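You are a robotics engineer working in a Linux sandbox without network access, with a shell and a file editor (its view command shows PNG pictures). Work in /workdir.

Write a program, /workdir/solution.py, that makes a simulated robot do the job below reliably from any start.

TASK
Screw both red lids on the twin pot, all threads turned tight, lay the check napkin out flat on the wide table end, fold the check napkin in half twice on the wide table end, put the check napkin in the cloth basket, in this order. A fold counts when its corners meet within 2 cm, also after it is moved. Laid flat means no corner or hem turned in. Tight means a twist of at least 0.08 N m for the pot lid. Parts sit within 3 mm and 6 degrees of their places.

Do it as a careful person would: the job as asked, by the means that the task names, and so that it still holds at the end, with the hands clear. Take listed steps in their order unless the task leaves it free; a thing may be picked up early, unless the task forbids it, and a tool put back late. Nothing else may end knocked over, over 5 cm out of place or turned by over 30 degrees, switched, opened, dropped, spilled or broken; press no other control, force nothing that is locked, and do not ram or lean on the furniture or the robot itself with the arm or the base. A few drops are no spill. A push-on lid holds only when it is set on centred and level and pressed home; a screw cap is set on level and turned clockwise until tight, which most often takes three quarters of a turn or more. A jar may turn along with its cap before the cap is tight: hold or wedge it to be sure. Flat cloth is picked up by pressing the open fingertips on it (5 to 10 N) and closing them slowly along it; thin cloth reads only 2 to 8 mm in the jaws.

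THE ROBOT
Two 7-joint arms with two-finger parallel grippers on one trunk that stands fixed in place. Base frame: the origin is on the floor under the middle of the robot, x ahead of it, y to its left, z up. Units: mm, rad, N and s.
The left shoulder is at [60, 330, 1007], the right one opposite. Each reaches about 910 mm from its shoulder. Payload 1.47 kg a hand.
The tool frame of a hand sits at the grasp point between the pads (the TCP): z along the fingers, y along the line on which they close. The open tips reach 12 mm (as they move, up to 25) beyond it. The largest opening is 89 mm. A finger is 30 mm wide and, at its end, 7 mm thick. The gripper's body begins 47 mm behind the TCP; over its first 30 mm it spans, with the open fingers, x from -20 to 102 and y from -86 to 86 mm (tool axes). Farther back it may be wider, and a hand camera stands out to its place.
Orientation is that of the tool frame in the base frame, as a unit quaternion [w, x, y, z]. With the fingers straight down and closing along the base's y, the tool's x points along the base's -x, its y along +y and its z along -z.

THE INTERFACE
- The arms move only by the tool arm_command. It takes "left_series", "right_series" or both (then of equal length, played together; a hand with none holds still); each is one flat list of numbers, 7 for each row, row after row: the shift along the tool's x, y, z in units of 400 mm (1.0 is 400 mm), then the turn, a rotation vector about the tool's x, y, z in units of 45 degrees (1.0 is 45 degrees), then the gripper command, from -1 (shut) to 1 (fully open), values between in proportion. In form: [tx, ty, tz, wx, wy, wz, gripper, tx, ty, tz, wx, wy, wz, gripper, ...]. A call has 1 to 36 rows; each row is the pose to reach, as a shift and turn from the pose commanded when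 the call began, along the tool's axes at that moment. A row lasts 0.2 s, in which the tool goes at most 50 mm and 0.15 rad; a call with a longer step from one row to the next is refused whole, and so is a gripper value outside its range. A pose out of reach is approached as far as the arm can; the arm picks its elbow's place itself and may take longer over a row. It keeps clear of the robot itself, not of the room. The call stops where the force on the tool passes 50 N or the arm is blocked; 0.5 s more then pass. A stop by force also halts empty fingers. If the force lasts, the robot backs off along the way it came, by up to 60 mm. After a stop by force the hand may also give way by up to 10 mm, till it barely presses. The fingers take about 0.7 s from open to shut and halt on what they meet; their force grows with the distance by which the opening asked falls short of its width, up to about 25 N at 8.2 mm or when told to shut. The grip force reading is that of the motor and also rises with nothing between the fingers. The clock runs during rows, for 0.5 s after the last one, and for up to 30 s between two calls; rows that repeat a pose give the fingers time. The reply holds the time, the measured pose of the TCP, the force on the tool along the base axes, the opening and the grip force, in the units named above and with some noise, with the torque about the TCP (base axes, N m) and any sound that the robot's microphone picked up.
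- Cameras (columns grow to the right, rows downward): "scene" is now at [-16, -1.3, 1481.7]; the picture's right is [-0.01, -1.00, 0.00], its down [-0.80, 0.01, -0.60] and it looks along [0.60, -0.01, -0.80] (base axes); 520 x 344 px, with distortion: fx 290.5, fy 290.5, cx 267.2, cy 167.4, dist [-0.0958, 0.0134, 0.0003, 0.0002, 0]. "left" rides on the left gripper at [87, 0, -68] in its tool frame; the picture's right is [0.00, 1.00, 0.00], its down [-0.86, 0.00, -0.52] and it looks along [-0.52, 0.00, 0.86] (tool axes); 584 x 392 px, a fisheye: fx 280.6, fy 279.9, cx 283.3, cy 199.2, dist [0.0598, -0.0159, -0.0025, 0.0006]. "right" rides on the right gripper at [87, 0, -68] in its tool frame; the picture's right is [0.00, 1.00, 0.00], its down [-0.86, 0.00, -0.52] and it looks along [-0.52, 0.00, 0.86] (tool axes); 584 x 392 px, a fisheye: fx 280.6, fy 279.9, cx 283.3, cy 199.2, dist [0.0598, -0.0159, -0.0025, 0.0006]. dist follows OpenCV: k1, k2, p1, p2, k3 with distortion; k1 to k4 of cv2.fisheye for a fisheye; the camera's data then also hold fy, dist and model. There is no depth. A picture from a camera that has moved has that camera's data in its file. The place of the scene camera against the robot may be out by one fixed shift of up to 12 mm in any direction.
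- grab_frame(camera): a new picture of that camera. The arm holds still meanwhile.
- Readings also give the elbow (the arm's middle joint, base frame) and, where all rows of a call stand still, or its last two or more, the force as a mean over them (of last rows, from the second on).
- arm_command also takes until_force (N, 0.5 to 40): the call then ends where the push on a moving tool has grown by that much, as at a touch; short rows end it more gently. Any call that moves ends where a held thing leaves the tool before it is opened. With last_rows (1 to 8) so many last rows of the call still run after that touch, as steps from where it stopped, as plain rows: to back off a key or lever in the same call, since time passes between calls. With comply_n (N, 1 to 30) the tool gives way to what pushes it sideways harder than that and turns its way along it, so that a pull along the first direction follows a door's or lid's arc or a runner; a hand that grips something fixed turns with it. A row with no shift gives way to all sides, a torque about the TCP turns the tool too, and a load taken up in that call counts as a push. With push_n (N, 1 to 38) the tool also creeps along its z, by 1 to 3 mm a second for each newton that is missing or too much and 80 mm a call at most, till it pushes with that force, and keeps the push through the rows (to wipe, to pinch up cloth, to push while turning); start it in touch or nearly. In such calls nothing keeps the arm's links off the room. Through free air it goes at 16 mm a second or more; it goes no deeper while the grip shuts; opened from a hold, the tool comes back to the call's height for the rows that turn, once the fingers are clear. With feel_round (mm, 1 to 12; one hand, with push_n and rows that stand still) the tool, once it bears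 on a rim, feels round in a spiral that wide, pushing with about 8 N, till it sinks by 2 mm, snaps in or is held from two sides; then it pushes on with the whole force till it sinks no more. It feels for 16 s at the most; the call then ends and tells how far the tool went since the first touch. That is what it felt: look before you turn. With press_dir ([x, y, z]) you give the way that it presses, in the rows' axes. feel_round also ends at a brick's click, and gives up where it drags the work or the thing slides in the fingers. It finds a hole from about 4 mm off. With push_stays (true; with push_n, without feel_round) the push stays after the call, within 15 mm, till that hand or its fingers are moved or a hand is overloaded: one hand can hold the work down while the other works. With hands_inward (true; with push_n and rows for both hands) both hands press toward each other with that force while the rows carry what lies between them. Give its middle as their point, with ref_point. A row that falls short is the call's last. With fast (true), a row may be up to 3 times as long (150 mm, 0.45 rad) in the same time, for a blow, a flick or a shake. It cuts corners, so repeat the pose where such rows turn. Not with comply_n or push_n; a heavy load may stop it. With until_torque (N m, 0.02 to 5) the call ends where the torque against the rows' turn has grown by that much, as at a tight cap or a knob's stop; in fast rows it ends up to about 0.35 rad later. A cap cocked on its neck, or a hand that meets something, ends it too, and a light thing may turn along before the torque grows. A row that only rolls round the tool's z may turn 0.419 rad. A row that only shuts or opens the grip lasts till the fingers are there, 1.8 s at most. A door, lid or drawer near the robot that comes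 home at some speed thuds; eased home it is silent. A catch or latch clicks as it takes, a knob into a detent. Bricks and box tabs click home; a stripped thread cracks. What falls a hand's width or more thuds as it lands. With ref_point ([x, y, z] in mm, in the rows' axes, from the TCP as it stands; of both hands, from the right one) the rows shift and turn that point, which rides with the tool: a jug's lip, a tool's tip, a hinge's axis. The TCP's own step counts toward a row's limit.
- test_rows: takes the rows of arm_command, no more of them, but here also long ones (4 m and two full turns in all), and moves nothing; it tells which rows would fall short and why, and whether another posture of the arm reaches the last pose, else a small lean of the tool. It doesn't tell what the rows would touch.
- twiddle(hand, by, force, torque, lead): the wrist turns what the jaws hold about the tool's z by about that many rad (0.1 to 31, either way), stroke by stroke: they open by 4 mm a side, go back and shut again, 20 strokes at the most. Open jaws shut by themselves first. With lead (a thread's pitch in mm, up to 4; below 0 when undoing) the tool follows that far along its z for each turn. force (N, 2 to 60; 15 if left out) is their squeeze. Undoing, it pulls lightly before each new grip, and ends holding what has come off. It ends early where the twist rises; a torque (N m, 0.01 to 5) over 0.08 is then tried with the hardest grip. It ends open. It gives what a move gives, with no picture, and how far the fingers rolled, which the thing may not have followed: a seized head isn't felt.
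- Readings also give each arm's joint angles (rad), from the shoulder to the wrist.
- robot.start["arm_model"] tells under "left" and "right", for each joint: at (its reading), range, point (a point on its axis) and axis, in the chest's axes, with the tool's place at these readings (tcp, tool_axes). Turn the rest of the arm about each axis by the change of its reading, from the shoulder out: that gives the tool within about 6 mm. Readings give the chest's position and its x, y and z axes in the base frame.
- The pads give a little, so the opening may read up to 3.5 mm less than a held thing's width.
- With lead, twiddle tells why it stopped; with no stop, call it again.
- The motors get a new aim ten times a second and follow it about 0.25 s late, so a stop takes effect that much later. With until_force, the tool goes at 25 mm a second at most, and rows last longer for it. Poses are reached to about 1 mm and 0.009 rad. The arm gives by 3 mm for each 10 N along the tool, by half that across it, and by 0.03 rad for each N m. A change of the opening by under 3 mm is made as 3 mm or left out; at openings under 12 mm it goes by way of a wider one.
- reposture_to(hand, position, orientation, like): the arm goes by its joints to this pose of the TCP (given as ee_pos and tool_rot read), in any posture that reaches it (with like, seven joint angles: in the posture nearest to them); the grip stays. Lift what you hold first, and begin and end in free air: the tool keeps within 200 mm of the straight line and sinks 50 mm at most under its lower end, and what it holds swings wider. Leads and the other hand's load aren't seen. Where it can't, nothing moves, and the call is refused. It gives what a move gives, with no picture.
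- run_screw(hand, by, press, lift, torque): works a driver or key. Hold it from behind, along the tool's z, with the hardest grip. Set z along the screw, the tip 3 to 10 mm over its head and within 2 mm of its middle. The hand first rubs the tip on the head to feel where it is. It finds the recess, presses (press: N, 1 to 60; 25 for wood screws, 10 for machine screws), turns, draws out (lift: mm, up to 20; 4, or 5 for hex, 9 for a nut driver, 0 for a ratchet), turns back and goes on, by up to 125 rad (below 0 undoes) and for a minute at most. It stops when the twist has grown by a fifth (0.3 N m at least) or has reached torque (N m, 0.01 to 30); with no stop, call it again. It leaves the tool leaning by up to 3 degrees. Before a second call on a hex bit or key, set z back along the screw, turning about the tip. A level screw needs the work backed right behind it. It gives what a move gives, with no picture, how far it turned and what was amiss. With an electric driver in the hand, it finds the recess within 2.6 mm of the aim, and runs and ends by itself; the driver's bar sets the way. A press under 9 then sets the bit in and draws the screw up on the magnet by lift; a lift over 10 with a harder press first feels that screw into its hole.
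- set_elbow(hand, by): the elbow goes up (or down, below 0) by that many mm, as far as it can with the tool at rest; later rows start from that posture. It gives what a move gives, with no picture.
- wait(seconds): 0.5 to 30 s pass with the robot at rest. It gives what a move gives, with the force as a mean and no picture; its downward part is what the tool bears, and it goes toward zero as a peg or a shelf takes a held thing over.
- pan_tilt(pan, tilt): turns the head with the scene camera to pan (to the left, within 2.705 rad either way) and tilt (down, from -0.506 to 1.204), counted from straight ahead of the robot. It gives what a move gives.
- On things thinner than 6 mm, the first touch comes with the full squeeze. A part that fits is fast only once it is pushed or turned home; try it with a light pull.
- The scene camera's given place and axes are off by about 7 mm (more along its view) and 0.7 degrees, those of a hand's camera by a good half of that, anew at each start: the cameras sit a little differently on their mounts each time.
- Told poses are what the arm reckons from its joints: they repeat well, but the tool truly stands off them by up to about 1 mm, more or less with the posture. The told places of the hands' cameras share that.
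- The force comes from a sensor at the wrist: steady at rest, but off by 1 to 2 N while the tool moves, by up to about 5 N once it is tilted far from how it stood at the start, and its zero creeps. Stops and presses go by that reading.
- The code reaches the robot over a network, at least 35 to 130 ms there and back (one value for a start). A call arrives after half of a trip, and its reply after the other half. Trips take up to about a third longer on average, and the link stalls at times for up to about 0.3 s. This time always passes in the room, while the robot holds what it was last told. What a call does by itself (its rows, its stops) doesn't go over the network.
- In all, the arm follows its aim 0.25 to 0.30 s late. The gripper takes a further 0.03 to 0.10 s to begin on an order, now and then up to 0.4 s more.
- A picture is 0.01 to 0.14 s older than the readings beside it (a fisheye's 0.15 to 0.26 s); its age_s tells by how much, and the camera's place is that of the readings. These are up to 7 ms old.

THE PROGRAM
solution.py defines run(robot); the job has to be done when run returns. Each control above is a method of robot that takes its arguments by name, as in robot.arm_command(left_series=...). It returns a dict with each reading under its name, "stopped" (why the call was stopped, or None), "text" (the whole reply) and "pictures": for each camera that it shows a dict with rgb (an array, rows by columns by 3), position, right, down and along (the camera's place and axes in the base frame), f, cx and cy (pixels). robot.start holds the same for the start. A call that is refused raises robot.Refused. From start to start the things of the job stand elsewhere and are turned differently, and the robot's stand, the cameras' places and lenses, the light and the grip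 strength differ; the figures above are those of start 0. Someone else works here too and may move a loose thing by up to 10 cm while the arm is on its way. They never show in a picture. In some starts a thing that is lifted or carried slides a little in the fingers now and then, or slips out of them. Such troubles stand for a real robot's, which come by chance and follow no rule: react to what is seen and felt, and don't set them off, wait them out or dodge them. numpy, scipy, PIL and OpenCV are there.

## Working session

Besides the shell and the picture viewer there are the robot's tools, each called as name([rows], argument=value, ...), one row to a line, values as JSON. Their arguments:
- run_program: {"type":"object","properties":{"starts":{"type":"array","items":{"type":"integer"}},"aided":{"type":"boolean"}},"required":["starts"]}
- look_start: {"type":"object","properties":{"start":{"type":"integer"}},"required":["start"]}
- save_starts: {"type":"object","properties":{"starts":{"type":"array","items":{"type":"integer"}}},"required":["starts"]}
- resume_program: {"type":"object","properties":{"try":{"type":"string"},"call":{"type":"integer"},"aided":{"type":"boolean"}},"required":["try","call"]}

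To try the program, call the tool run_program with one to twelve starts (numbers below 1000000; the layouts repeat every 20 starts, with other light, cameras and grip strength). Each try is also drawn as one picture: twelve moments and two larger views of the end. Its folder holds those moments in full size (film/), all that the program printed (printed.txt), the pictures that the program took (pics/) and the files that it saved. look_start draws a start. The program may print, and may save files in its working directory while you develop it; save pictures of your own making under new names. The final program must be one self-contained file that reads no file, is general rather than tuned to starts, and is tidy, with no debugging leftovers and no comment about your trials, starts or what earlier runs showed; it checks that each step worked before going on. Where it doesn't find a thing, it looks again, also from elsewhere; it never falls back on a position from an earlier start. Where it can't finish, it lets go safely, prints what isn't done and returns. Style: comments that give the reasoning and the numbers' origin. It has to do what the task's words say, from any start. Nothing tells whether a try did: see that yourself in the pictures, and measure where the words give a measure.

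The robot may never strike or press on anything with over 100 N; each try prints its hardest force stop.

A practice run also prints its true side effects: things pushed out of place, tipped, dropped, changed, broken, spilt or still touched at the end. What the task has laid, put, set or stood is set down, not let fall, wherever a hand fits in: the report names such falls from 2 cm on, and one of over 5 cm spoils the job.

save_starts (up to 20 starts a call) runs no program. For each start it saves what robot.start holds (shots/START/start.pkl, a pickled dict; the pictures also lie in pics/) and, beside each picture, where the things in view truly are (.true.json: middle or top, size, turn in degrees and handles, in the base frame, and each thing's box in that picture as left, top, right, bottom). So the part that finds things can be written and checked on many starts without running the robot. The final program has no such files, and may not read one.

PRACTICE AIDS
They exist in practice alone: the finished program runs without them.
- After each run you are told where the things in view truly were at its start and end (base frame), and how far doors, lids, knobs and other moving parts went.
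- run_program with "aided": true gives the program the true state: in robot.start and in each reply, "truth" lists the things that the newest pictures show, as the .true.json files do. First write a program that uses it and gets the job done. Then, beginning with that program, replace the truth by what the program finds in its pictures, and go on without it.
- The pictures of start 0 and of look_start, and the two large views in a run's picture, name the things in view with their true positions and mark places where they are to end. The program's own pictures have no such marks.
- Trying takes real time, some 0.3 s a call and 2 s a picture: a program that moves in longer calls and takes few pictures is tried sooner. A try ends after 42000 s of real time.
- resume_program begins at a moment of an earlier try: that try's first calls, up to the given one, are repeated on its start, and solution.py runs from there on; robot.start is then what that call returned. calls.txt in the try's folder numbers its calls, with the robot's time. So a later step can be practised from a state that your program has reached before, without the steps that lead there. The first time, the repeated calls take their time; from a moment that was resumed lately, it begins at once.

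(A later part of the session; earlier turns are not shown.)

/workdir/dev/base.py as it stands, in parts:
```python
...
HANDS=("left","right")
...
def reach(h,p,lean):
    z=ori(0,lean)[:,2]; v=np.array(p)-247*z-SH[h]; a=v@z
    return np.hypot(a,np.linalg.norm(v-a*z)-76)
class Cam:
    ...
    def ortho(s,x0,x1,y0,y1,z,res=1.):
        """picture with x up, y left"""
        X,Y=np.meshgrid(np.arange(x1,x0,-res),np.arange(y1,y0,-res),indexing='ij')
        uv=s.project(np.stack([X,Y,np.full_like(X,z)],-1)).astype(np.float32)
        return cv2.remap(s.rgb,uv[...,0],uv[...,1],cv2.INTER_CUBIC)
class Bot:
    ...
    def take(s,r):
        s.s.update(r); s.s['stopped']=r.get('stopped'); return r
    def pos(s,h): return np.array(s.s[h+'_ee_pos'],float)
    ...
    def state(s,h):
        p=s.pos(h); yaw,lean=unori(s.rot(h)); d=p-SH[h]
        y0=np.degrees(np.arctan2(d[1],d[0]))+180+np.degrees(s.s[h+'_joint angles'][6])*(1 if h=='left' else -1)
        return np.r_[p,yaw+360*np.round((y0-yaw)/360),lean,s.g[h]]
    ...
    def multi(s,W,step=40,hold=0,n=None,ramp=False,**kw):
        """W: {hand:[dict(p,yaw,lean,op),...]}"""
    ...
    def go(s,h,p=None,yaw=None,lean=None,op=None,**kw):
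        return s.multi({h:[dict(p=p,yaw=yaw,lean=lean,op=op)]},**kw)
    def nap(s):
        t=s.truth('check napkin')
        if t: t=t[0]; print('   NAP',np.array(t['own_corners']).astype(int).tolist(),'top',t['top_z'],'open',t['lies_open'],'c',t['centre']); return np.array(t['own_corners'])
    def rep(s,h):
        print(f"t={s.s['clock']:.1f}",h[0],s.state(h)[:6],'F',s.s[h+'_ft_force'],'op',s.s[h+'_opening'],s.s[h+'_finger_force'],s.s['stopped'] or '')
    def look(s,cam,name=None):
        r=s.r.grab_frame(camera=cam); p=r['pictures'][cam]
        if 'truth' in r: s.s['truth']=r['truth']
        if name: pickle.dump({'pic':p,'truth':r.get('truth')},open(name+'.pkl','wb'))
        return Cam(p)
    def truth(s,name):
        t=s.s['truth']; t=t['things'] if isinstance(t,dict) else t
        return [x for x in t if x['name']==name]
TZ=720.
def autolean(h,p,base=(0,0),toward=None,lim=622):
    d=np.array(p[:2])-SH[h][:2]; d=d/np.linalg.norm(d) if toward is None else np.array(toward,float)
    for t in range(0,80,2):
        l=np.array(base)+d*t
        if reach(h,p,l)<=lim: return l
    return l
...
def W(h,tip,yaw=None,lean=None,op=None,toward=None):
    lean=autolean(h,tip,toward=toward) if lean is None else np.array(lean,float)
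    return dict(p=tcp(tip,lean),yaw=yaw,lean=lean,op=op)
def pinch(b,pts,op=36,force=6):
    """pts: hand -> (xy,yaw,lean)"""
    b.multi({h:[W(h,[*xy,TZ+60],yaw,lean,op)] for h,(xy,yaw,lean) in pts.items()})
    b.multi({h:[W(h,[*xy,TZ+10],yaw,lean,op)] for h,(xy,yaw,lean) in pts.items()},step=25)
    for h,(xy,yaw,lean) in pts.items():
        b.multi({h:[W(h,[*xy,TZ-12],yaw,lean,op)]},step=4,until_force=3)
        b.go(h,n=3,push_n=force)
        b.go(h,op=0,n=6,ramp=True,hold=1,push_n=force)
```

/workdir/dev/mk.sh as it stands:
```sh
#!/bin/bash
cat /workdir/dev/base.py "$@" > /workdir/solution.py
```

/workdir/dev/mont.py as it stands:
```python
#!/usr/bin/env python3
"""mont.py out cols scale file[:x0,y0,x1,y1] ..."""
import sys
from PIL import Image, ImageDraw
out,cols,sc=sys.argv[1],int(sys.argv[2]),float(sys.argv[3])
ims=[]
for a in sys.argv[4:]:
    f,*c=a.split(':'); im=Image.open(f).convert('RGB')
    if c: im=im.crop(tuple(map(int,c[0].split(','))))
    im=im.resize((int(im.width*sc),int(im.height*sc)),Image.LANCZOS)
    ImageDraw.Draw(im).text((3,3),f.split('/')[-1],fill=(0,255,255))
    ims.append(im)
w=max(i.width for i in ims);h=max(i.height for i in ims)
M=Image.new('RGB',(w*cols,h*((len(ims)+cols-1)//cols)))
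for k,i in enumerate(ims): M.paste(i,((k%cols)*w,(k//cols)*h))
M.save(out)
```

View /workdir/pics/a.png

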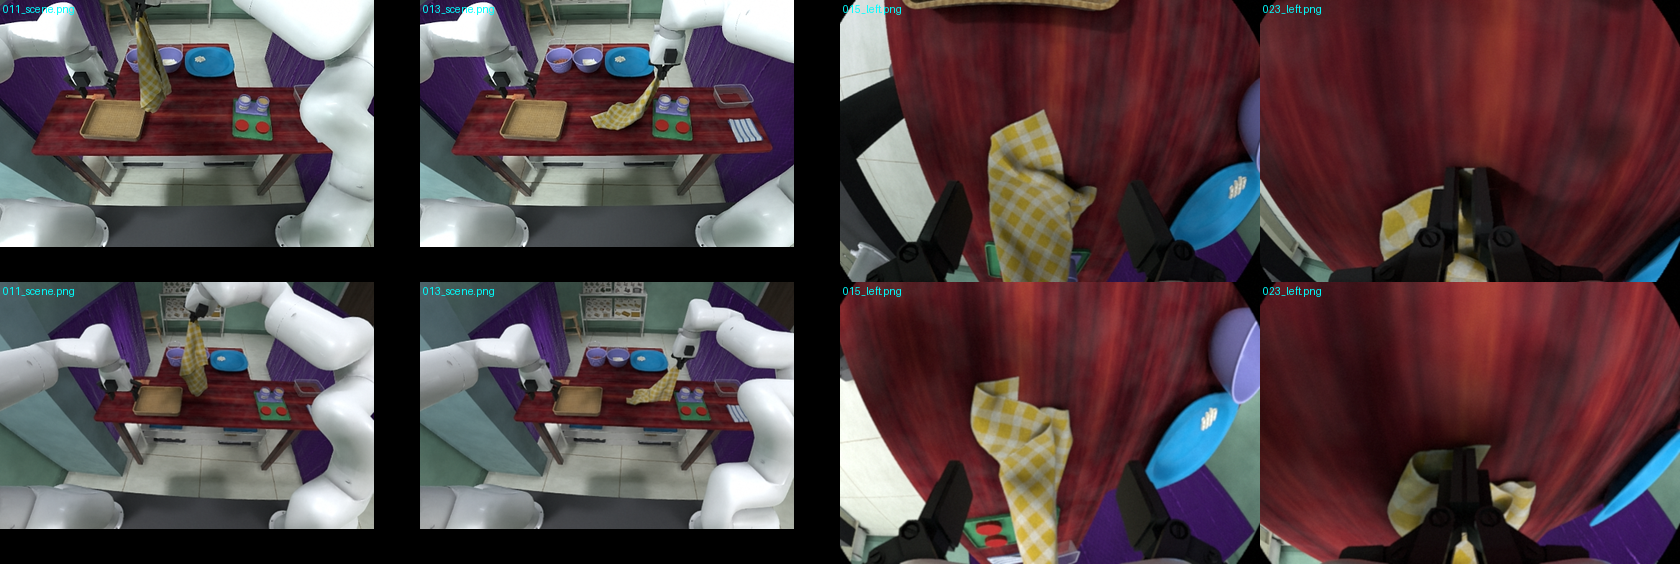

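```bash
cd /workdir; cat runs/004_start0/calls.txt | tr '\n' ';'; cat > dev/e4.py <<'EOF'
def corner(cam,guess,rad=45):
    x,y=guess[:2]; im=cam.ortho(x-rad,x+rad,y-rad,y+rad,TZ+1,0.25); return im
def run(robot):
    import time
    b=Bot(robot); t=time.time()
    C=b.nap(); h='left'
    p=C[0,:2]+[-16,-34]
    b.multi({h:[W(h,[*p,TZ+30],270,(0,0),40)]}); b.look(h)
    b.multi({h:[W(h,[*p,TZ+8],270,(0,0),40)]})
    b.multi({h:[W(h,[*p,TZ-12],270,(0,0),40)]},step=4,until_force=3)
    b.go(h,n=3,push_n=6); b.look(h)
    for op in (30,20,12,0):
        b.go(h,op=op,n=2,ramp=True,push_n=6); b.look(h); b.nap()
    b.go(h,b.pos(h)+[0,0,60],step=15); b.look(h); b.nap(); b.look('scene')
    print(time.time()-t)
EOF
dev/mk.sh dev/e4.py
```

```text
1 5.4 s arm_command;2 7.7 s arm_command;3 8.9 s arm_command;4 10.4 s arm_command;5 11.6 s arm_command;6 14.2 s arm_command;7 18.7 s arm_command;8 18.9 s grab_frame;9 22.9 s arm_command;10 23.0 s grab_frame;11 26.0 s arm_command;12 26.1 s grab_frame;13 27.1 s arm_command;14 28.4 s arm_command;15 29.9 s arm_command;16 31.1 s arm_command;17 38.5 s arm_command;18 38.6 s grab_frame;19 39.8 s arm_command;20 39.9 s grab_frame;21 43.1 s arm_command;22 43.2 s grab_frame;
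```

resume_program(try="004_start0", call=12, aided=true)

```text
start 0: the program ran to its end; ended at 39 s after 17 calls; force stops 0; side effects: cover cloth is still touched; picture: runs/005_start0/film.png
truly, at the start (base frame, mm): twin pot middle [602.0, -281.0, 759.0], turned -98.0 degrees; pot lid middle [504.0, -222.0, 731.0], turned -98.0 degrees; pot lid middle [491.0, -311.0, 731.0], turned -98.0 degrees; check napkin middle [581.0, 20.0, 739.0], its own corners [[518.0, 74.0, 724.0], [560.0, -60.0, 731.0], [533.0, -91.0, 738.0], [625.0, 94.0, 721.0]], 30% lying open; wide table end top [565.0, 0.0, 720.0], turned 90.0 degrees; cloth basket top [538.0, 342.0, 724.0], turned -94.0 degrees; dish cloth middle [481.0, -601.0, 723.0], its own corners [[544.0, -657.0, 721.0], [545.0, -650.0, 723.0], [542.0, -650.0, 724.0], [539.0, -655.0, 725.0]], 27% lying open; cloth basket middle [538.0, 342.0, 737.0], turned -94.0 degrees; food container middle [660.0, -590.0, 746.0], turned 94.0 degrees
truly, at the end (base frame, mm): twin pot middle [602.0, -281.0, 759.0], turned -98.0 degrees; pot lid middle [504.0, -222.0, 731.0], turned -98.0 degrees; pot lid middle [491.0, -311.0, 731.0], turned -98.0 degrees; check napkin middle [564.0, -94.0, 798.0], its own corners [[549.0, 95.0, 786.0], [562.0, -136.0, 748.0], [532.0, -178.0, 999.0], [589.0, -73.0, 729.0]], 22% lying open; wide table end top [565.0, 0.0, 720.0], turned 90.0 degrees; cloth basket top [538.0, 342.0, 724.0], turned -94.0 degrees; cloth basket middle [538.0, 342.0, 737.0], turned -94.0 degrees; pot tray middle [547.0, -274.0, 726.0], turned -98.0 degrees; wide bowl middle [912.0, 124.0, 761.0], turned 90.0 degrees; square plate middle [930.0, -101.0, 738.0], turned 90.0 degrees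; ribbed bowl middle [920.0, 279.0, 761.0], turned 90.0 degrees; peanut roll middle [964.0, -64.0, 729.0], turned 123.0 degrees; peanut roll middle [971.0, -54.0, 729.0], turned 123.0 degrees
   NAP [[565, 97, 721], [562, -134, 749], [532, -178, 999], [589, -71, 729]] top 999.0 open 0.26 c [562.0, -93.0, 794.0]
t=27.5 l [548.3  63.2 775.7 270.   -0.2   0.1] F [0.1, -0.1, -0.7] op 40.0 0.0 
t=28.4 l [549.5  62.3 753.7 269.7  -0.   -0.2] F [0.2, -0.4, 0.0] op 40.0 0.0 
t=29.9 l [549.   62.7 745.9 269.8  -0.   -0.3] F [0.1, -0.2, 0.0] op 40.0 0.1 stopped in row 4 (left hand): the force on the tool changed by as much as was asked; the commanded pose now lies on the row's line, as far along as the tool got
t=31.1 l [549.8  62.7 745.4 269.8   0.1  -0.2] F [-1.6, 0.5, 7.8] op 40.4 0.9 
t=32.4 l [550.1  62.3 746.4 269.7   0.3  -0. ] F [0.0, -0.2, 5.5] op 29.2 0.6 
   NAP [[563, 97, 724], [562, -134, 749], [532, -178, 999], [589, -71, 729]] top 999.0 open 0.25 c [562.0, -93.0, 794.0]
t=33.7 l [550.1  62.2 746.7 270.1   0.4  -0.2] F [-1.1, -0.2, 6.2] op 20.0 0.8 
   NAP [[558, 97, 724], [561, -133, 749], [532, -178, 999], [588, -71, 729]] top 999.0 open 0.25 c [561.0, -93.0, 794.0]
t=35.3 l [550.2  62.2 746.7 270.2   0.2  -0.4] F [0.0, -0.1, 5.4] op 11.6 0.6 
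   NAP [[557, 95, 730], [562, -133, 749], [532, -178, 999], [588, -71, 729]] top 999.0 open 0.24 c [562.0, -93.0, 794.0]
t=36.8 l [550.6  62.6 746.1 270.    0.2  -0.1] F [-0.6, 0.3, 7.2] op 2.0 25.4 
   NAP [[551, 94, 730], [562, -133, 749], [532, -178, 999], [589, -71, 729]] top 999.0 open 0.24 c [562.0, -93.0, 793.0]
t=38.3 l [548.9  63.4 801.7 270.   -0.2   0. ] F [0.0, 0.5, -0.6] op 2.0 25.4 
   NAP [[549, 95, 786], [562, -136, 748], [532, -178, 999], [589, -73, 729]] top 999.0 open 0.22 c [564.0, -94.0, 798.0]
89.49521803855896
```

```bash
cd /workdir; dev/mont.py pics/a.png 4 1.2 $(ls runs/005_start0/pics/*left.png | tail -n 7 | sed 's/$/:130,110,450,392/')
```

```text
(no output)
```

View /workdir/pics/a.png

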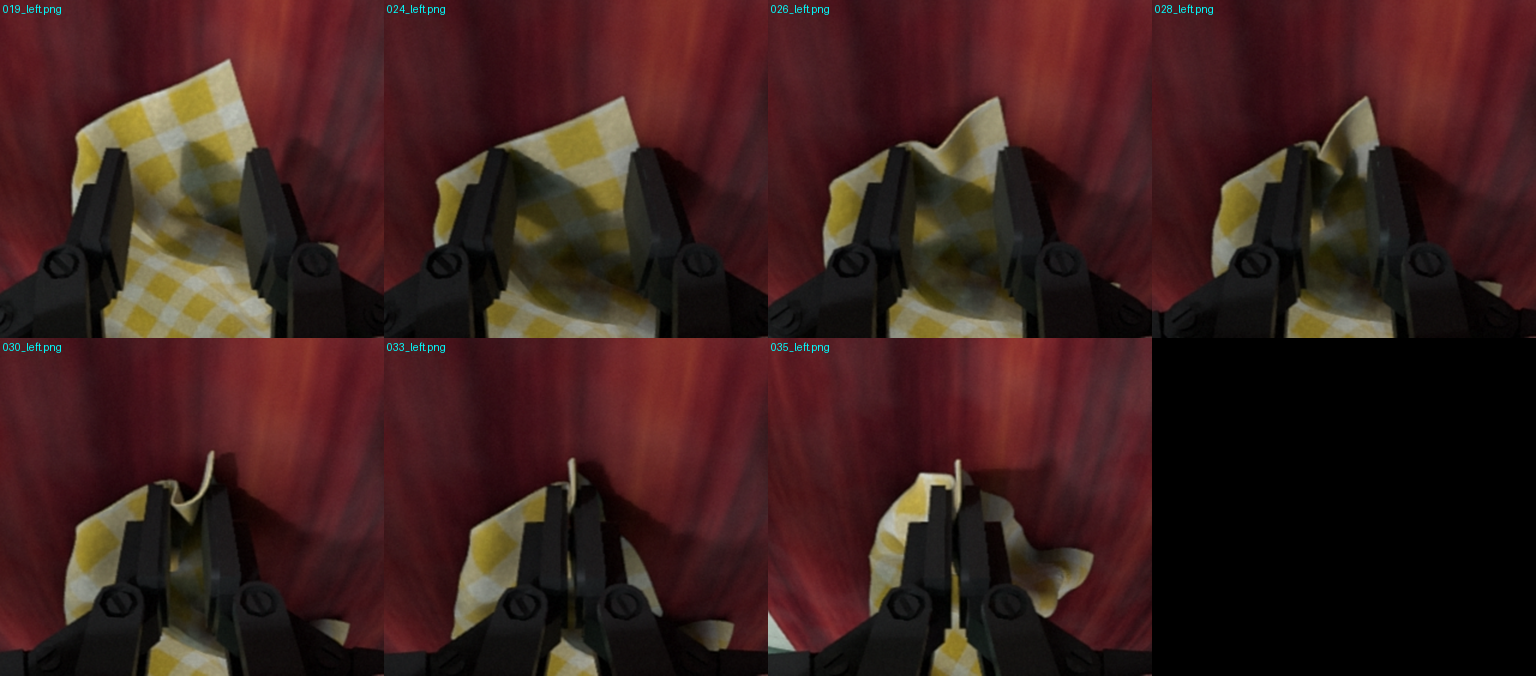

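```bash
cd /workdir; tail -2 runs/005_start0/calls.txt; cat > dev/e5.py <<'EOF'
def run(robot):
    import time
    b=Bot(robot); t=time.time()
    xc,yc=565,12; xf=xc-180
    b.multi({'left':[W('left',[xc+60,yc+190,990],yaw=270)],'right':[W('right',[xc+60,yc-190,990],yaw=180)]},step=30,hold=1); b.nap(); b.look('scene')
    b.multi({'left':[W('left',[xc+60,yc+240,990],yaw=270)],'right':[W('right',[xc+60,yc-240,990],yaw=180)]},step=5,until_force=1.5); b.nap(); b.look('scene')
    w=(b.pos('left')[1]-b.pos('right')[1])/2-6
    b.multi({'left':[W('left',[xf+20,yc+w,800])],'right':[W('right',[xf+20,yc-w,800])]},step=25,hold=2); b.nap(); b.look('scene')
    print(time.time()-t)
EOF
dev/mk.sh dev/e5.py
```

```text
28 38.4 s grab_frame
29 38.5 s grab_frame
```

resume_program(try="005_start0", call=29, aided=true)

```text
start 0: the program ran to its end; ended at 47 s after 6 calls; force stops 0; side effects: cover cloth is still touched; picture: runs/006_start0/film.png
truly, at the start (base frame, mm): twin pot middle [602.0, -281.0, 759.0], turned -98.0 degrees; pot lid middle [504.0, -222.0, 731.0], turned -98.0 degrees; pot lid middle [491.0, -311.0, 731.0], turned -98.0 degrees; check napkin middle [581.0, 20.0, 739.0], its own corners [[518.0, 74.0, 724.0], [560.0, -60.0, 731.0], [533.0, -91.0, 738.0], [625.0, 94.0, 721.0]], 30% lying open; wide table end top [565.0, 0.0, 720.0], turned 90.0 degrees; cloth basket top [538.0, 342.0, 724.0], turned -94.0 degrees; dish cloth middle [481.0, -601.0, 723.0], its own corners [[544.0, -657.0, 721.0], [545.0, -650.0, 723.0], [542.0, -650.0, 724.0], [539.0, -655.0, 725.0]], 27% lying open; cloth basket middle [538.0, 342.0, 737.0], turned -94.0 degrees; food container middle [660.0, -590.0, 746.0], turned 94.0 degrees
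truly, at the end (base frame, mm): twin pot middle [602.0, -281.0, 759.0], turned -98.0 degrees; pot lid middle [504.0, -222.0, 731.0], turned -98.0 degrees; pot lid middle [491.0, -311.0, 731.0], turned -98.0 degrees; check napkin middle [443.0, 17.0, 755.0], its own corners [[406.0, 260.0, 808.0], [537.0, -66.0, 721.0], [402.0, -204.0, 818.0], [550.0, 102.0, 721.0]], 37% lying open; wide table end top [565.0, 0.0, 720.0], turned 90.0 degrees; pot tray middle [547.0, -274.0, 726.0], turned -98.0 degrees; cloth basket middle [538.0, 342.0, 737.0], turned -94.0 degrees; dish cloth middle [481.0, -601.0, 723.0], its own corners [[544.0, -657.0, 721.0], [545.0, -650.0, 723.0], [542.0, -650.0, 724.0], [539.0, -655.0, 725.0]], 27% lying open
t=41.1 l [ 624.4  202.1 1014.6  270.    -0.2    0. ] F [0.0, -0.1, -0.3] op 2.0 25.0 
t=41.1 r [ 625.  -177.9 1015.1  180.    -0.1   -0.1] F [0.1, 0.1, -0.2] op 1.6 24.8 
   NAP [[625, 233, 999], [635, -75, 773], [622, -177, 1009], [627, 107, 784]] top 1009.0 open 0.23 c [638.0, 15.0, 904.0]
t=43.7 l [ 625.6  234.9 1015.2  270.    -0.2    0. ] F [0.3, -0.7, -0.6] op 2.0 24.7 stopped in row 9 (right hand): the force on the tool changed by as much as was asked; the commanded pose now lies on the row's line, as far along as the tool got
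t=43.7 r [ 624.9 -210.7 1014.8  180.    -0.1   -0.1] F [-0.1, 0.7, -0.1] op 1.6 24.7 stopped in row 9 (right hand): the force on the tool changed by as much as was asked; the commanded pose now lies on the row's line, as far along as the tool got
   NAP [[626, 266, 1000], [630, -58, 804], [622, -210, 1008], [629, 96, 804]] top 1008.0 open 0.11 c [640.0, 17.0, 939.0]
t=47.2 l [405.6 228.9 823.5 270.2   0.3   0. ] F [-0.1, -0.5, -0.5] op 2.0 24.9 
t=47.2 r [ 405.4 -204.   824.8  180.     0.3    0.3] F [0.0, 0.4, -0.2] op 1.6 24.6 
   NAP [[406, 260, 808], [537, -66, 721], [403, -204, 818], [550, 102, 721]] top 818.0 open 0.37 c [443.0, 17.0, 755.0]
57.282010078430176
```

```bash
cd /workdir; dev/mont.py pics/a.png 3 1.7 $(ls runs/006_start0/pics/*scene.png | tail -n 3 | sed 's/$/:110,0,430,240/')
```

```text
(no output)
```

View /workdir/pics/a.png

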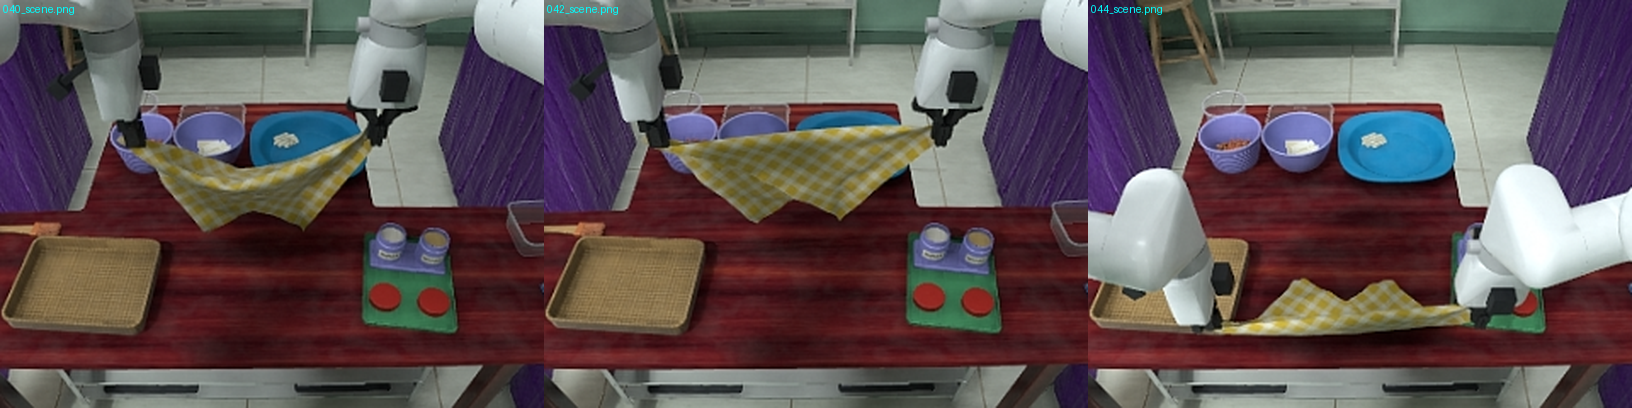

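```bash
cd /workdir; tail -1 runs/006_start0/calls.txt; python3 - <<'EOF'
s=open('dev/base.py').read()
i=s.index('def pinch(')
s=s[:i]+'''def unit(v): v=np.array(v,float); return v/np.linalg.norm(v)
def near_yaw(d,ref):
    """yaw whose closing axis lies along d, nearest to ref"""
    y=np.degrees(np.arctan2(d[1],d[0]))-90
    return y+180*np.round((ref-y)/180)
def pinch(b,pts,op=30,force=6,z=0):
    """pts: hand -> (xy,yaw,lean)"""
    up={h:15*np.sin(np.radians(np.hypot(*l))) for h,(_,_,l) in pts.items()}
    b.multi({h:[W(h,[*xy,TZ+z+60],yaw,lean,op),W(h,[*xy,TZ+z+20+up[h]],yaw,lean,op),W(h,[*xy,TZ+z+5+up[h]],yaw,lean,op)] for h,(xy,yaw,lean) in pts.items()},n=2)
    b.multi({h:[{}] for h in pts},n=5,push_n=force)
    b.multi({h:[dict(op=0)] for h in pts},n=4,ramp=True,push_n=force)
def top(b,xc,yc,name=None,h='left'):
    b.multi({h:[W(h,[xc+20,yc,960],180,autolean(h,[xc+20,yc,960],base=(20,0)),89)]}); c=b.look(h); C=b.nap()
    if name: cv2.imwrite(name+'.png',c.ortho(xc-220,xc+180,yc-260,yc+260,TZ+1)[...,::-1])
    return C
'''
open('dev/base.py','w').write(s)
EOF
cat > dev/e6.py <<'EOF'
def run(robot):
    import time
    b=Bot(robot); t=time.time()
    xc,yc=565,12; xf=xc-180
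    b.multi({'left':[W('left',[xf+15,yc+150,780]),W('left',[xf+15,yc+150,735])]},step=25)
    b.go('left',op=40,hold=1)
    C=b.nap()
    b.multi({'left':[W('left',[xf+15,yc+150,830]),W('left',[*C[3,:2],830],yaw=200)]}); b.look('left'); C=b.nap(); b.look('scene')
    e1=unit([-np.sin(np.radians(34)),-np.cos(np.radians(34))]); e2=np.array([e1[1],-e1[0]])
    p=C[3,:2]+20*e1+20*e2
    pinch(b,{'left':(p,near_yaw(e2,270),(0,0))}); b.look('left'); b.nap()
    b.multi({'left':[W('left',[xf+60,yc+120,900],yaw=270),W('left',[xf+10,yc+160,1010],yaw=270)],'right':[W('right',[xf+20,yc-190,900],yaw=180),W('right',[xf+10,yc-160,1010],yaw=180)]},step=30,hold=1); b.nap(); b.look('scene')
    b.multi({'left':[W('left',[xf+10,yc+200,1010])],'right':[W('right',[xf+10,yc-200,1010])]},step=5,until_force=1.5); b.nap(); b.look('scene')
    w=(b.pos('left')[1]-b.pos('right')[1])/2-4
    b.multi({h:[W(h,[xf-30,yc+s*w,950]),W(h,[xf+250,yc+s*w,760]),W(h,[xf+285,yc+s*w,728])] for h,s in (('left',1),('right',-1))},step=20,hold=1); b.nap(); b.look('scene')
    b.multi({h:[dict(op=35)] for h in HANDS},hold=1); b.nap()
    b.multi({h:[dict(p=b.pos(h)+[15,s*10,30]),dict(p=[450,s*300,1000],lean=(0,0),yaw=180)] for h,s in (('left',1),('right',-1))}); b.look('scene')
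    top(b,xc,yc,'flat1')
    print(time.time()-t)
EOF
dev/mk.sh dev/e6.py
```

```text
35 47.3 s grab_frame
```

resume_program(try="006_start0", call=35, aided=true)

```text
start 0: the program ran to its end; ended at 79 s after 20 calls; force stops 0; side effects: none; picture: runs/007_start0/film.png
truly, at the start (base frame, mm): twin pot middle [602.0, -281.0, 759.0], turned -98.0 degrees; pot lid middle [504.0, -222.0, 731.0], turned -98.0 degrees; pot lid middle [491.0, -311.0, 731.0], turned -98.0 degrees; check napkin middle [581.0, 20.0, 739.0], its own corners [[518.0, 74.0, 724.0], [560.0, -60.0, 731.0], [533.0, -91.0, 738.0], [625.0, 94.0, 721.0]], 30% lying open; wide table end top [565.0, 0.0, 720.0], turned 90.0 degrees; cloth basket top [538.0, 342.0, 724.0], turned -94.0 degrees; dish cloth middle [481.0, -601.0, 723.0], its own corners [[544.0, -657.0, 721.0], [545.0, -650.0, 723.0], [542.0, -650.0, 724.0], [539.0, -655.0, 725.0]], 27% lying open; cloth basket middle [538.0, 342.0, 737.0], turned -94.0 degrees; food container middle [660.0, -590.0, 746.0], turned 94.0 degrees
truly, at the end (base frame, mm): twin pot middle [602.0, -281.0, 759.0], turned -98.0 degrees; pot lid middle [504.0, -222.0, 731.0], turned -98.0 degrees; pot lid middle [491.0, -311.0, 731.0], turned -98.0 degrees; check napkin middle [582.0, 8.0, 722.0], its own corners [[436.0, 211.0, 721.0], [483.0, -170.0, 748.0], [689.0, -185.0, 730.0], [694.0, 198.0, 720.0]], 91% lying open; wide table end top [565.0, 0.0, 720.0], turned 90.0 degrees; cloth basket top [538.0, 342.0, 724.0], turned -94.0 degrees; pot tray middle [547.0, -274.0, 726.0], turned -98.0 degrees; dish cloth middle [481.0, -601.0, 723.0], its own corners [[544.0, -657.0, 721.0], [545.0, -650.0, 723.0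], [542.0, -650.0, 724.0], [539.0, -655.0, 725.0]], 27% lying open; cloth basket middle [538.0, 342.0, 737.0], turned -94.0 degrees; wide bowl middle [912.0, 124.0, 761.0], turned 90.0 degrees; pastry wrapper middle [912.0, 115.0, 730.0], its own corners [[941.0, 104.0, 732.0], [925.0, 140.0, 728.0], [886.0, 128.0, 726.0], [903.0, 85.0, 730.0]], 100% lying open; pastry wrapper middle [916.0, 103.0, 729.0], its own corners [[944.0, 86.0, 735.0], [937.0, 125.0, 728.0], [888.0, 119.0, 725.0], [893.0, 82.0, 729.0]], 100% lying open; pastry wrapper middle [919.0, 116.0, 730.0], its own corners [[955.0, 113.0, 734.0], [927.0, 147.0, 726.0], [885.0, 122.0, 726.0], [907.0, 84.0, 730.0]], 100% lying open; pastry wrapper middle [925.0, 99.0, 728.0], its own corners [[949.0, 84.0, 739.0], [951.0, 121.0, 726.0], [895.0, 115.0, 725.0], [904.0, 79.0, 730.0]], 100% lying open; food container middle [660.0, -590.0, 746.0], turned 94.0 degrees; square plate middle [930.0, -101.0, 738.0], turned 90.0 degrees
21], [402, -204, 818], [551, 100, 721]] top 818.0 open 0.43 c [434.0, -1.0, 734.0]
t=53.7 l [551.8 100.2 854.6 199.6  -0.3  -0.1] F [0.5, 0.1, -0.2] op 40.0 0.1 
   NAP [[376, 209, 646], [536, -67, 721], [402, -204, 818], [545, 102, 721]] top 818.0 open 0.47 c [425.0, -5.0, 725.0]
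t=56.3 l [517.2  96.7 749.8 236.5  -0.1  -0.2] F [0.3, -0.3, 0.0] op 30.0 0.0 
t=57.9 l [517.6  96.1 746.1 236.5   0.1  -0.1] F [-1.3, 1.1, 6.8] op 30.4 0.9 
t=60.2 l [518.1  95.8 746.  236.1   0.4  -0.3] F [-1.9, 0.1, 7.0] op 2.0 21.8 
   NAP [[374, 218, 667], [536, -67, 721], [402, -204, 818], [543, 110, 721]] top 818.0 open 0.47 c [428.0, -5.0, 727.0]
t=63.5 l [ 395.7  171.1 1032.8  270.2   -0.2    0.1] F [0.4, 0.1, -0.6] op 2.0 22.1 
t=63.5 r [ 396.1 -147.1 1034.7  180.    -0.1   -0.1] F [0.4, -0.2, 0.0] op 1.6 24.6 
   NAP [[343, 205, 781], [426, -166, 778], [393, -147, 1028], [397, 196, 996]] top 1028.0 open 0.19 c [404.0, 11.0, 893.0]
t=65.5 l [ 395.1  190.1 1034.   270.2   -0.3    0.2] F [0.1, -1.3, -0.2] op 2.0 21.8 stopped in row 6 (right hand): the force on the tool changed by as much as was asked; the commanded pose now lies on the row's line, as far along as the tool got
t=65.5 r [ 395.5 -166.6 1035.5  180.    -0.1   -0. ] F [0.0, 1.4, -0.1] op 1.6 24.5 stopped in row 6 (right hand): the force on the tool changed by as much as was asked; the commanded pose now lies on the row's line, as far along as the tool got
   NAP [[389, 219, 775], [410, -165, 782], [393, -166, 1029], [400, 212, 998]] top 1029.0 open 0.1 c [404.0, 14.0, 903.0]
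t=71.2 l [670.6 187.4 753.  270.2   0.1   0.2] F [-0.3, 0.0, -0.4] op 2.0 22.0 
t=71.2 r [ 669.6 -162.8  751.8  180.     0.1   -0.1] F [-0.2, -0.1, -0.1] op 1.6 25.0 
   NAP [[436, 211, 721], [473, -167, 746], [667, -162, 745], [670, 205, 720]] top 746.0 open 0.86 c [577.0, 8.0, 724.0]
t=72.7 l [670.4 187.3 753.  270.2   0.1   0.2] F [-0.4, 0.0, -0.4] op 35.2 0.1 
t=72.7 r [ 670.4 -162.9  752.9  180.     0.1   -0.1] F [0.1, -0.4, 0.3] op 34.8 0.1 
   NAP [[436, 211, 721], [476, -168, 747], [673, -175, 733], [694, 198, 720]] top 747.0 open 0.9 c [579.0, 9.0, 723.0]
t=76.1 l [449.1 300.4 999.5 180.   -0.1  -0.3] F [0.1, -0.1, -0.4] op 35.2 0.0 
t=76.1 r [ 449.9 -300.5  999.9  180.     0.2   -0.1] F [-0.3, 0.0, 0.3] op 34.8 0.1 
t=79.2 l [578.3  12.6 984.  180.1  20.3   0.1] F [0.3, 0.0, -0.6] op 88.4 0.0 
   NAP [[436, 211, 721], [483, -170, 748], [689, -185, 730], [694, 198, 720]] top 748.0 open 0.91 c [582.0, 8.0, 722.0]
161.3087284564972
```

```bash
cd /workdir; R=runs/007_start0; dev/mont.py pics/a.png 4 0.8 $(ls $R/pics/*.png | tail -n 8|head -7) $R/flat1.png
```

```text
(no output)
```

View /workdir/pics/a.png

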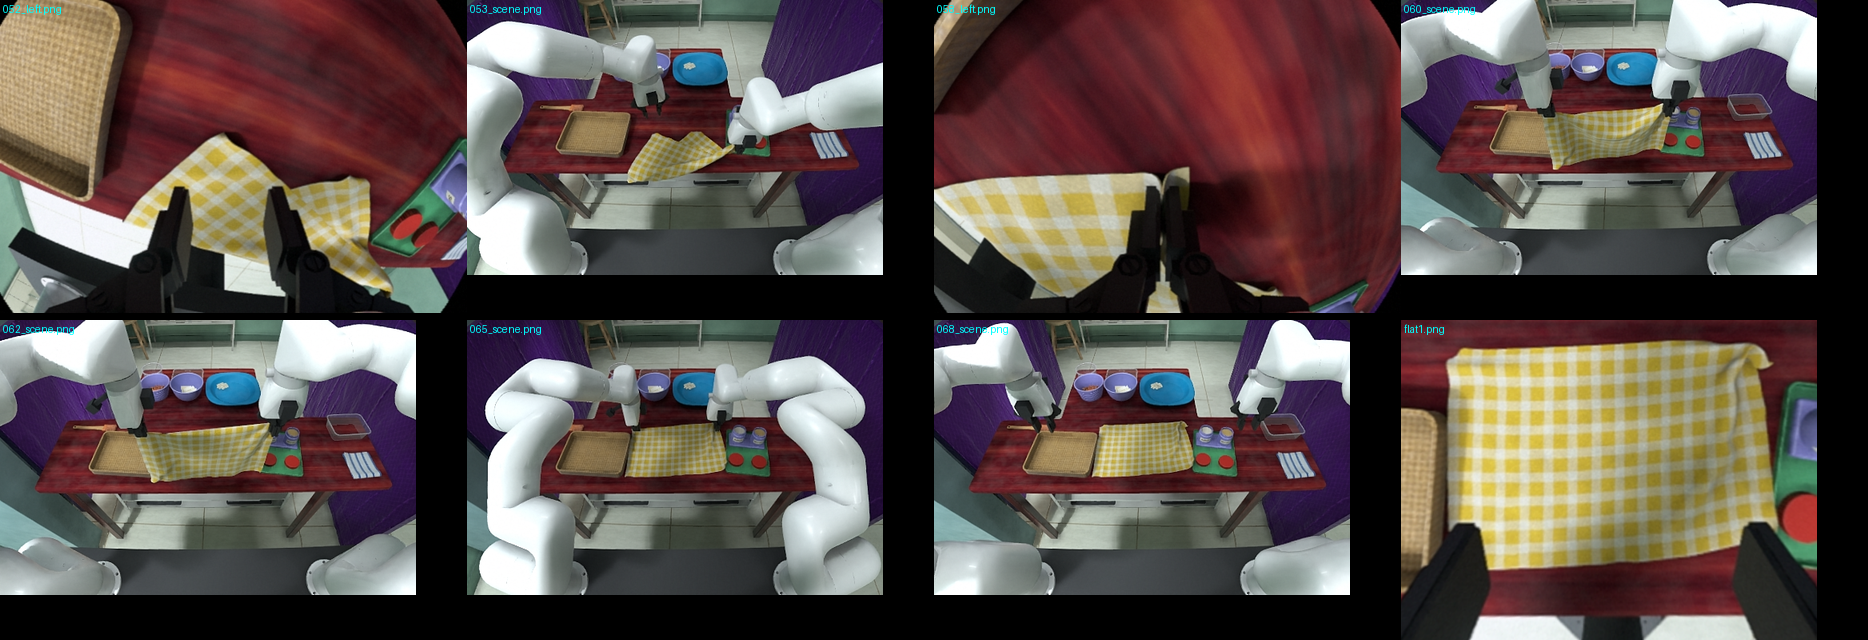

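```bash
cd /workdir
cat > dev/v.py <<'EOF'
exec(open('/workdir/dev/base.py').read())
import json
def load(png):
    p=json.load(open(png[:-4]+'.json')); p['rgb']=cv2.imread(png)[...,::-1].copy(); return Cam(p)
EOF
python3 - <<'EOF'
exec(open('/workdir/dev/v.py').read())
c=load('runs/002_start0/pics/008_right.png')
a=c.ortho(420,680,-390,-170,794,0.4); b=c.ortho(420,680,-390,-170,736,0.4)
def px(x,y): return (int((-170-y)/0.4),int((680-x)/0.4))
u=np.array([np.cos(np.radians(-98)),np.sin(np.radians(-98))])
for s in (-1,1):
    p=np.array([602,-281])+s*40*u; cv2.circle(a,px(*p),int(26/0.4),(255,255,0),1)
for p in ([504,-222],[491,-311]): cv2.circle(b,px(*p),int(29/0.4),(255,255,0),1)
cv2.imwrite('pics/a.png',np.hstack([a,b])[...,::-1])
EOF
```

```text
(no output)
```

View /workdir/pics/a.png

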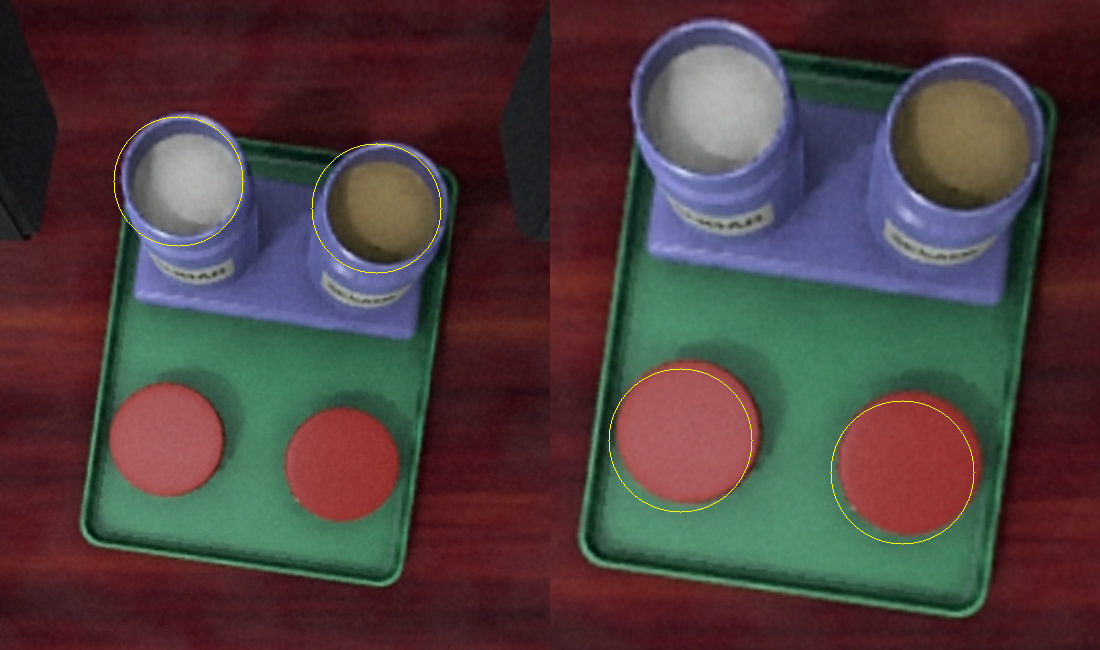

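```bash
cd /workdir; cat > dev/e7.py <<'EOF'
def run(robot):
    import time
    b=Bot(robot); t=time.time(); h='right'
    pot=b.truth('twin pot')[0]; lids=sorted([np.array(l['centre']) for l in b.truth('pot lid')],key=lambda c:c[1])
    a=pot['yaw']; u=np.array([np.cos(np.radians(a)),np.sin(np.radians(a)),0]); pc=np.array(pot['centre'])
    necks=[pc+40*u,pc-40*u]
    def T(): print('   ',[(x['name'][:7],x['centre'],x['yaw'],x['tilt']) for x in b.s['truth'] if 'pot' in x['name']])
    m=(pc+lids[0]/2+lids[1]/2)/2
    for yaw in (90,180,270):
        b.go(h,[m[0],m[1],900],yaw=yaw); b.look(h,f'v{yaw}')
    for k in (0,1):
        l=lids[k]; n=necks[k]; yaw=a+360
        b.go(h,[l[0],l[1],850],yaw=yaw,op=72); b.look(h)
        b.go(h,[l[0],l[1],748.5],step=25); b.go(h,op=50,hold=3); T()
        b.go(h,[l[0],l[1],860],step=30); b.look(h)
        az=np.degrees(np.arctan2(n[1]+330,n[0]-60))
        b.go(h,[n[0],n[1],860],yaw=az+335); b.look(h)
        b.go(h,[n[0],n[1],825]); b.go(h,[n[0],n[1],800],step=3,until_force=4); T()
        b.go(h,n=4,push_n=6); T()
        if k==0:
            for i in range(8):
                b.go(h,yaw=b.state(h)[3]-40,push_n=6,until_torque=0.15); print('   tq',b.s[h+'_ft_torque']); T()
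                if b.s['stopped']: break
        else:
            r=b.take(robot.twiddle(hand=h,by=8,force=20,torque=0.15,lead=3)); print(r['text'][:500]); b.rep(h); T()
        b.go(h,op=68,hold=2); b.go(h,b.pos(h)+[0,0,50]); b.look(h); T()
    print(time.time()-t)
EOF
dev/mk.sh dev/e7.py
```

```text
(no output)
```

run_program(starts=[1], aided=true)

```text
start 1: the program ran to its end; ended at 91 s after 43 calls; force stops 0; side effects: none; picture: runs/008_start1/film.png
truly, at the start (base frame, mm): twin pot middle [733.0, -419.0, 759.0], turned -90.0 degrees; pot lid middle [627.0, -375.0, 731.0], turned -90.0 degrees; pot lid middle [628.0, -465.0, 731.0], turned -90.0 degrees; check napkin middle [731.0, -79.0, 739.0], its own corners [[668.0, -26.0, 724.0], [710.0, -160.0, 731.0], [683.0, -190.0, 738.0], [775.0, -6.0, 721.0]], 30% lying open; wide table end top [715.0, -100.0, 720.0], turned 90.0 degrees; cloth basket top [667.0, 238.0, 724.0], turned -89.0 degrees; cloth basket middle [667.0, 238.0, 737.0], turned -89.0 degrees; dish cloth middle [631.0, -701.0, 723.0], its own corners [[694.0, -757.0, 721.0], [695.0, -750.0, 723.0], [692.0, -750.0, 724.0], [689.0, -755.0, 725.0]], 27% lying open
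truly, at the end (base frame, mm): twin pot middle [720.0, -417.0, 759.0], turned -108.0 degrees; pot lid middle [732.0, -378.0, 790.0], turned -45.0 degrees; pot lid middle [707.0, -456.0, 791.0], turned -15.0 degrees; check napkin middle [731.0, -79.0, 739.0], its own corners [[668.0, -26.0, 724.0], [710.0, -160.0, 731.0], [683.0, -190.0, 738.0], [775.0, -6.0, 721.0]], 30% lying open; wide table end top [715.0, -100.0, 720.0], turned 90.0 degrees; cloth basket top [667.0, 238.0, 724.0], turned -89.0 degrees; pot tray middle [679.0, -418.0, 726.0], turned -90.0 degrees; food container middle [810.0, -690.0, 746.0], turned 94.0 degrees; dish cloth middle [631.0, -701.0, 723.0], its own corners [[694.0, -757.0, 721.0], [695.0, -750.0, 723.0], [692.0, -750.0, 724.0], [689.0, -755.0, 725.0]], 27% lying open; cloth basket middle [667.0, 238.0, 737.0], turned -89.0 degrees; square plate middle [1080.0, -201.0, 738.0], turned 90.0 degrees
  -0.2] F [0.7, -0.5, 0.4] op 72.5 0.1 
t=52.3 r [ 626.8 -375.5  748.7  270.2    0.1   -0.2] F [0.0, -0.2, 0.7] op 57.7 27.6 
    [('twin po', [734.0, -418.0, 759.0], -89.0, 0), ('pot lid', [627.0, -374.0, 731.0], -90.0, 0), ('pot lid', [734.0, -459.0, 791.0], 4.0, 0), ('pot tra', [678.0, -419.0, 726.0], -90.0, 0)]
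t=53.7 r [ 626.9 -376.1  859.1  270.2    0.    -0.2] F [0.1, -0.1, 0.2] op 57.7 27.5 
t=56.0 r [ 733.5 -378.6  860.2  330.6    0.1   -0.1] F [0.3, 0.4, 0.2] op 57.7 27.1 
t=57.7 r [ 733.6 -378.5  826.   330.5   -0.    -0.1] F [0.0, -0.1, 0.3] op 57.7 27.5 
t=59.8 r [ 731.8 -378.4  807.8  330.5   -0.    -0.1] F [0.6, -0.1, 0.8] op 57.7 26.5 stopped in row 8 (right hand): the force on the tool changed by as much as was asked; the commanded pose now lies on the row's line, as far along as the tool got
    [('twin po', [730.0, -419.0, 759.0], -91.0, 0), ('pot lid', [731.0, -378.0, 794.0], -29.0, 0), ('pot lid', [729.0, -460.0, 791.0], 2.0, 0), ('pot tra', [678.0, -419.0, 726.0], -90.0, 0)]
t=61.2 r [ 732.7 -378.4  807.9  330.5   -0.    -0.1] F [-5.4, 0.8, 6.7] op 57.7 27.3 
    [('twin po', [731.0, -419.0, 759.0], -91.0, 0), ('pot lid', [732.0, -378.0, 794.0], -29.0, 0), ('pot lid', [730.0, -460.0, 791.0], 2.0, 0), ('pot tra', [679.0, -419.0, 726.0], -90.0, 0)]
clock: 89.1
left_ee_pos: [454.3, 89.0, 1019.0]
left_tool_rot: [0.001, 0.0, 1.0, 0.0]
left_ft_force: [0.2, 0.0, -0.1]
left_mean force: [0.26, -0.01, 0.03]
left_ft_torque: [0.0, 0.03, 0.01]
left_opening: 88.8
left_finger_force: 0.0
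left_joint angles: [0.541, -0.054, 0.007, 1.951, 0.0, 1.243, -2.592]
left_elbow: [90.9, 311.0, 1302.0]
right_ee_pos: [733.5, -378.2, 803.8]
right_tool_rot: [0.002, 0.992, 0.125, -0.001]
right_ft_force: [0.0, 0.0, 0.0]
right_mean force: [0.0, 0.02, 0.06]
right_ft_torque:
t=89.1 r [ 733.5 -378.2  803.8  194.4   -0.1   -0.2] F [0.0, 0.0, 0.0] op 71.7 0.0 the twist at the wrist rose to the torque asked for
    [('twin po', [720.0, -417.0, 759.0], -108.0, 0), ('pot lid', [732.0, -378.0, 790.0], -45.0, 0), ('pot lid', [707.0, -456.0, 791.0], -15.0, 0), ('pot tra', [679.0, -418.0, 726.0], -90.0, 0)]
t=90.3 r [ 733.5 -378.2  803.8  194.4   -0.1   -0.2] F [0.0, 0.0, 0.3] op 67.5 0.1 
t=91.4 r [ 733.7 -378.   853.9  194.4   -0.1   -0.2] F [-0.1, 0.0, 0.5] op 67.5 0.3 
    [('twin po', [720.0, -417.0, 759.0], -108.0, 0), ('pot lid', [732.0, -378.0, 790.0], -45.0, 0), ('pot lid', [707.0, -456.0, 791.0], -15.0, 0), ('pot tra', [679.0, -418.0, 726.0], -90.0, 0)]
222.3175404071808
```

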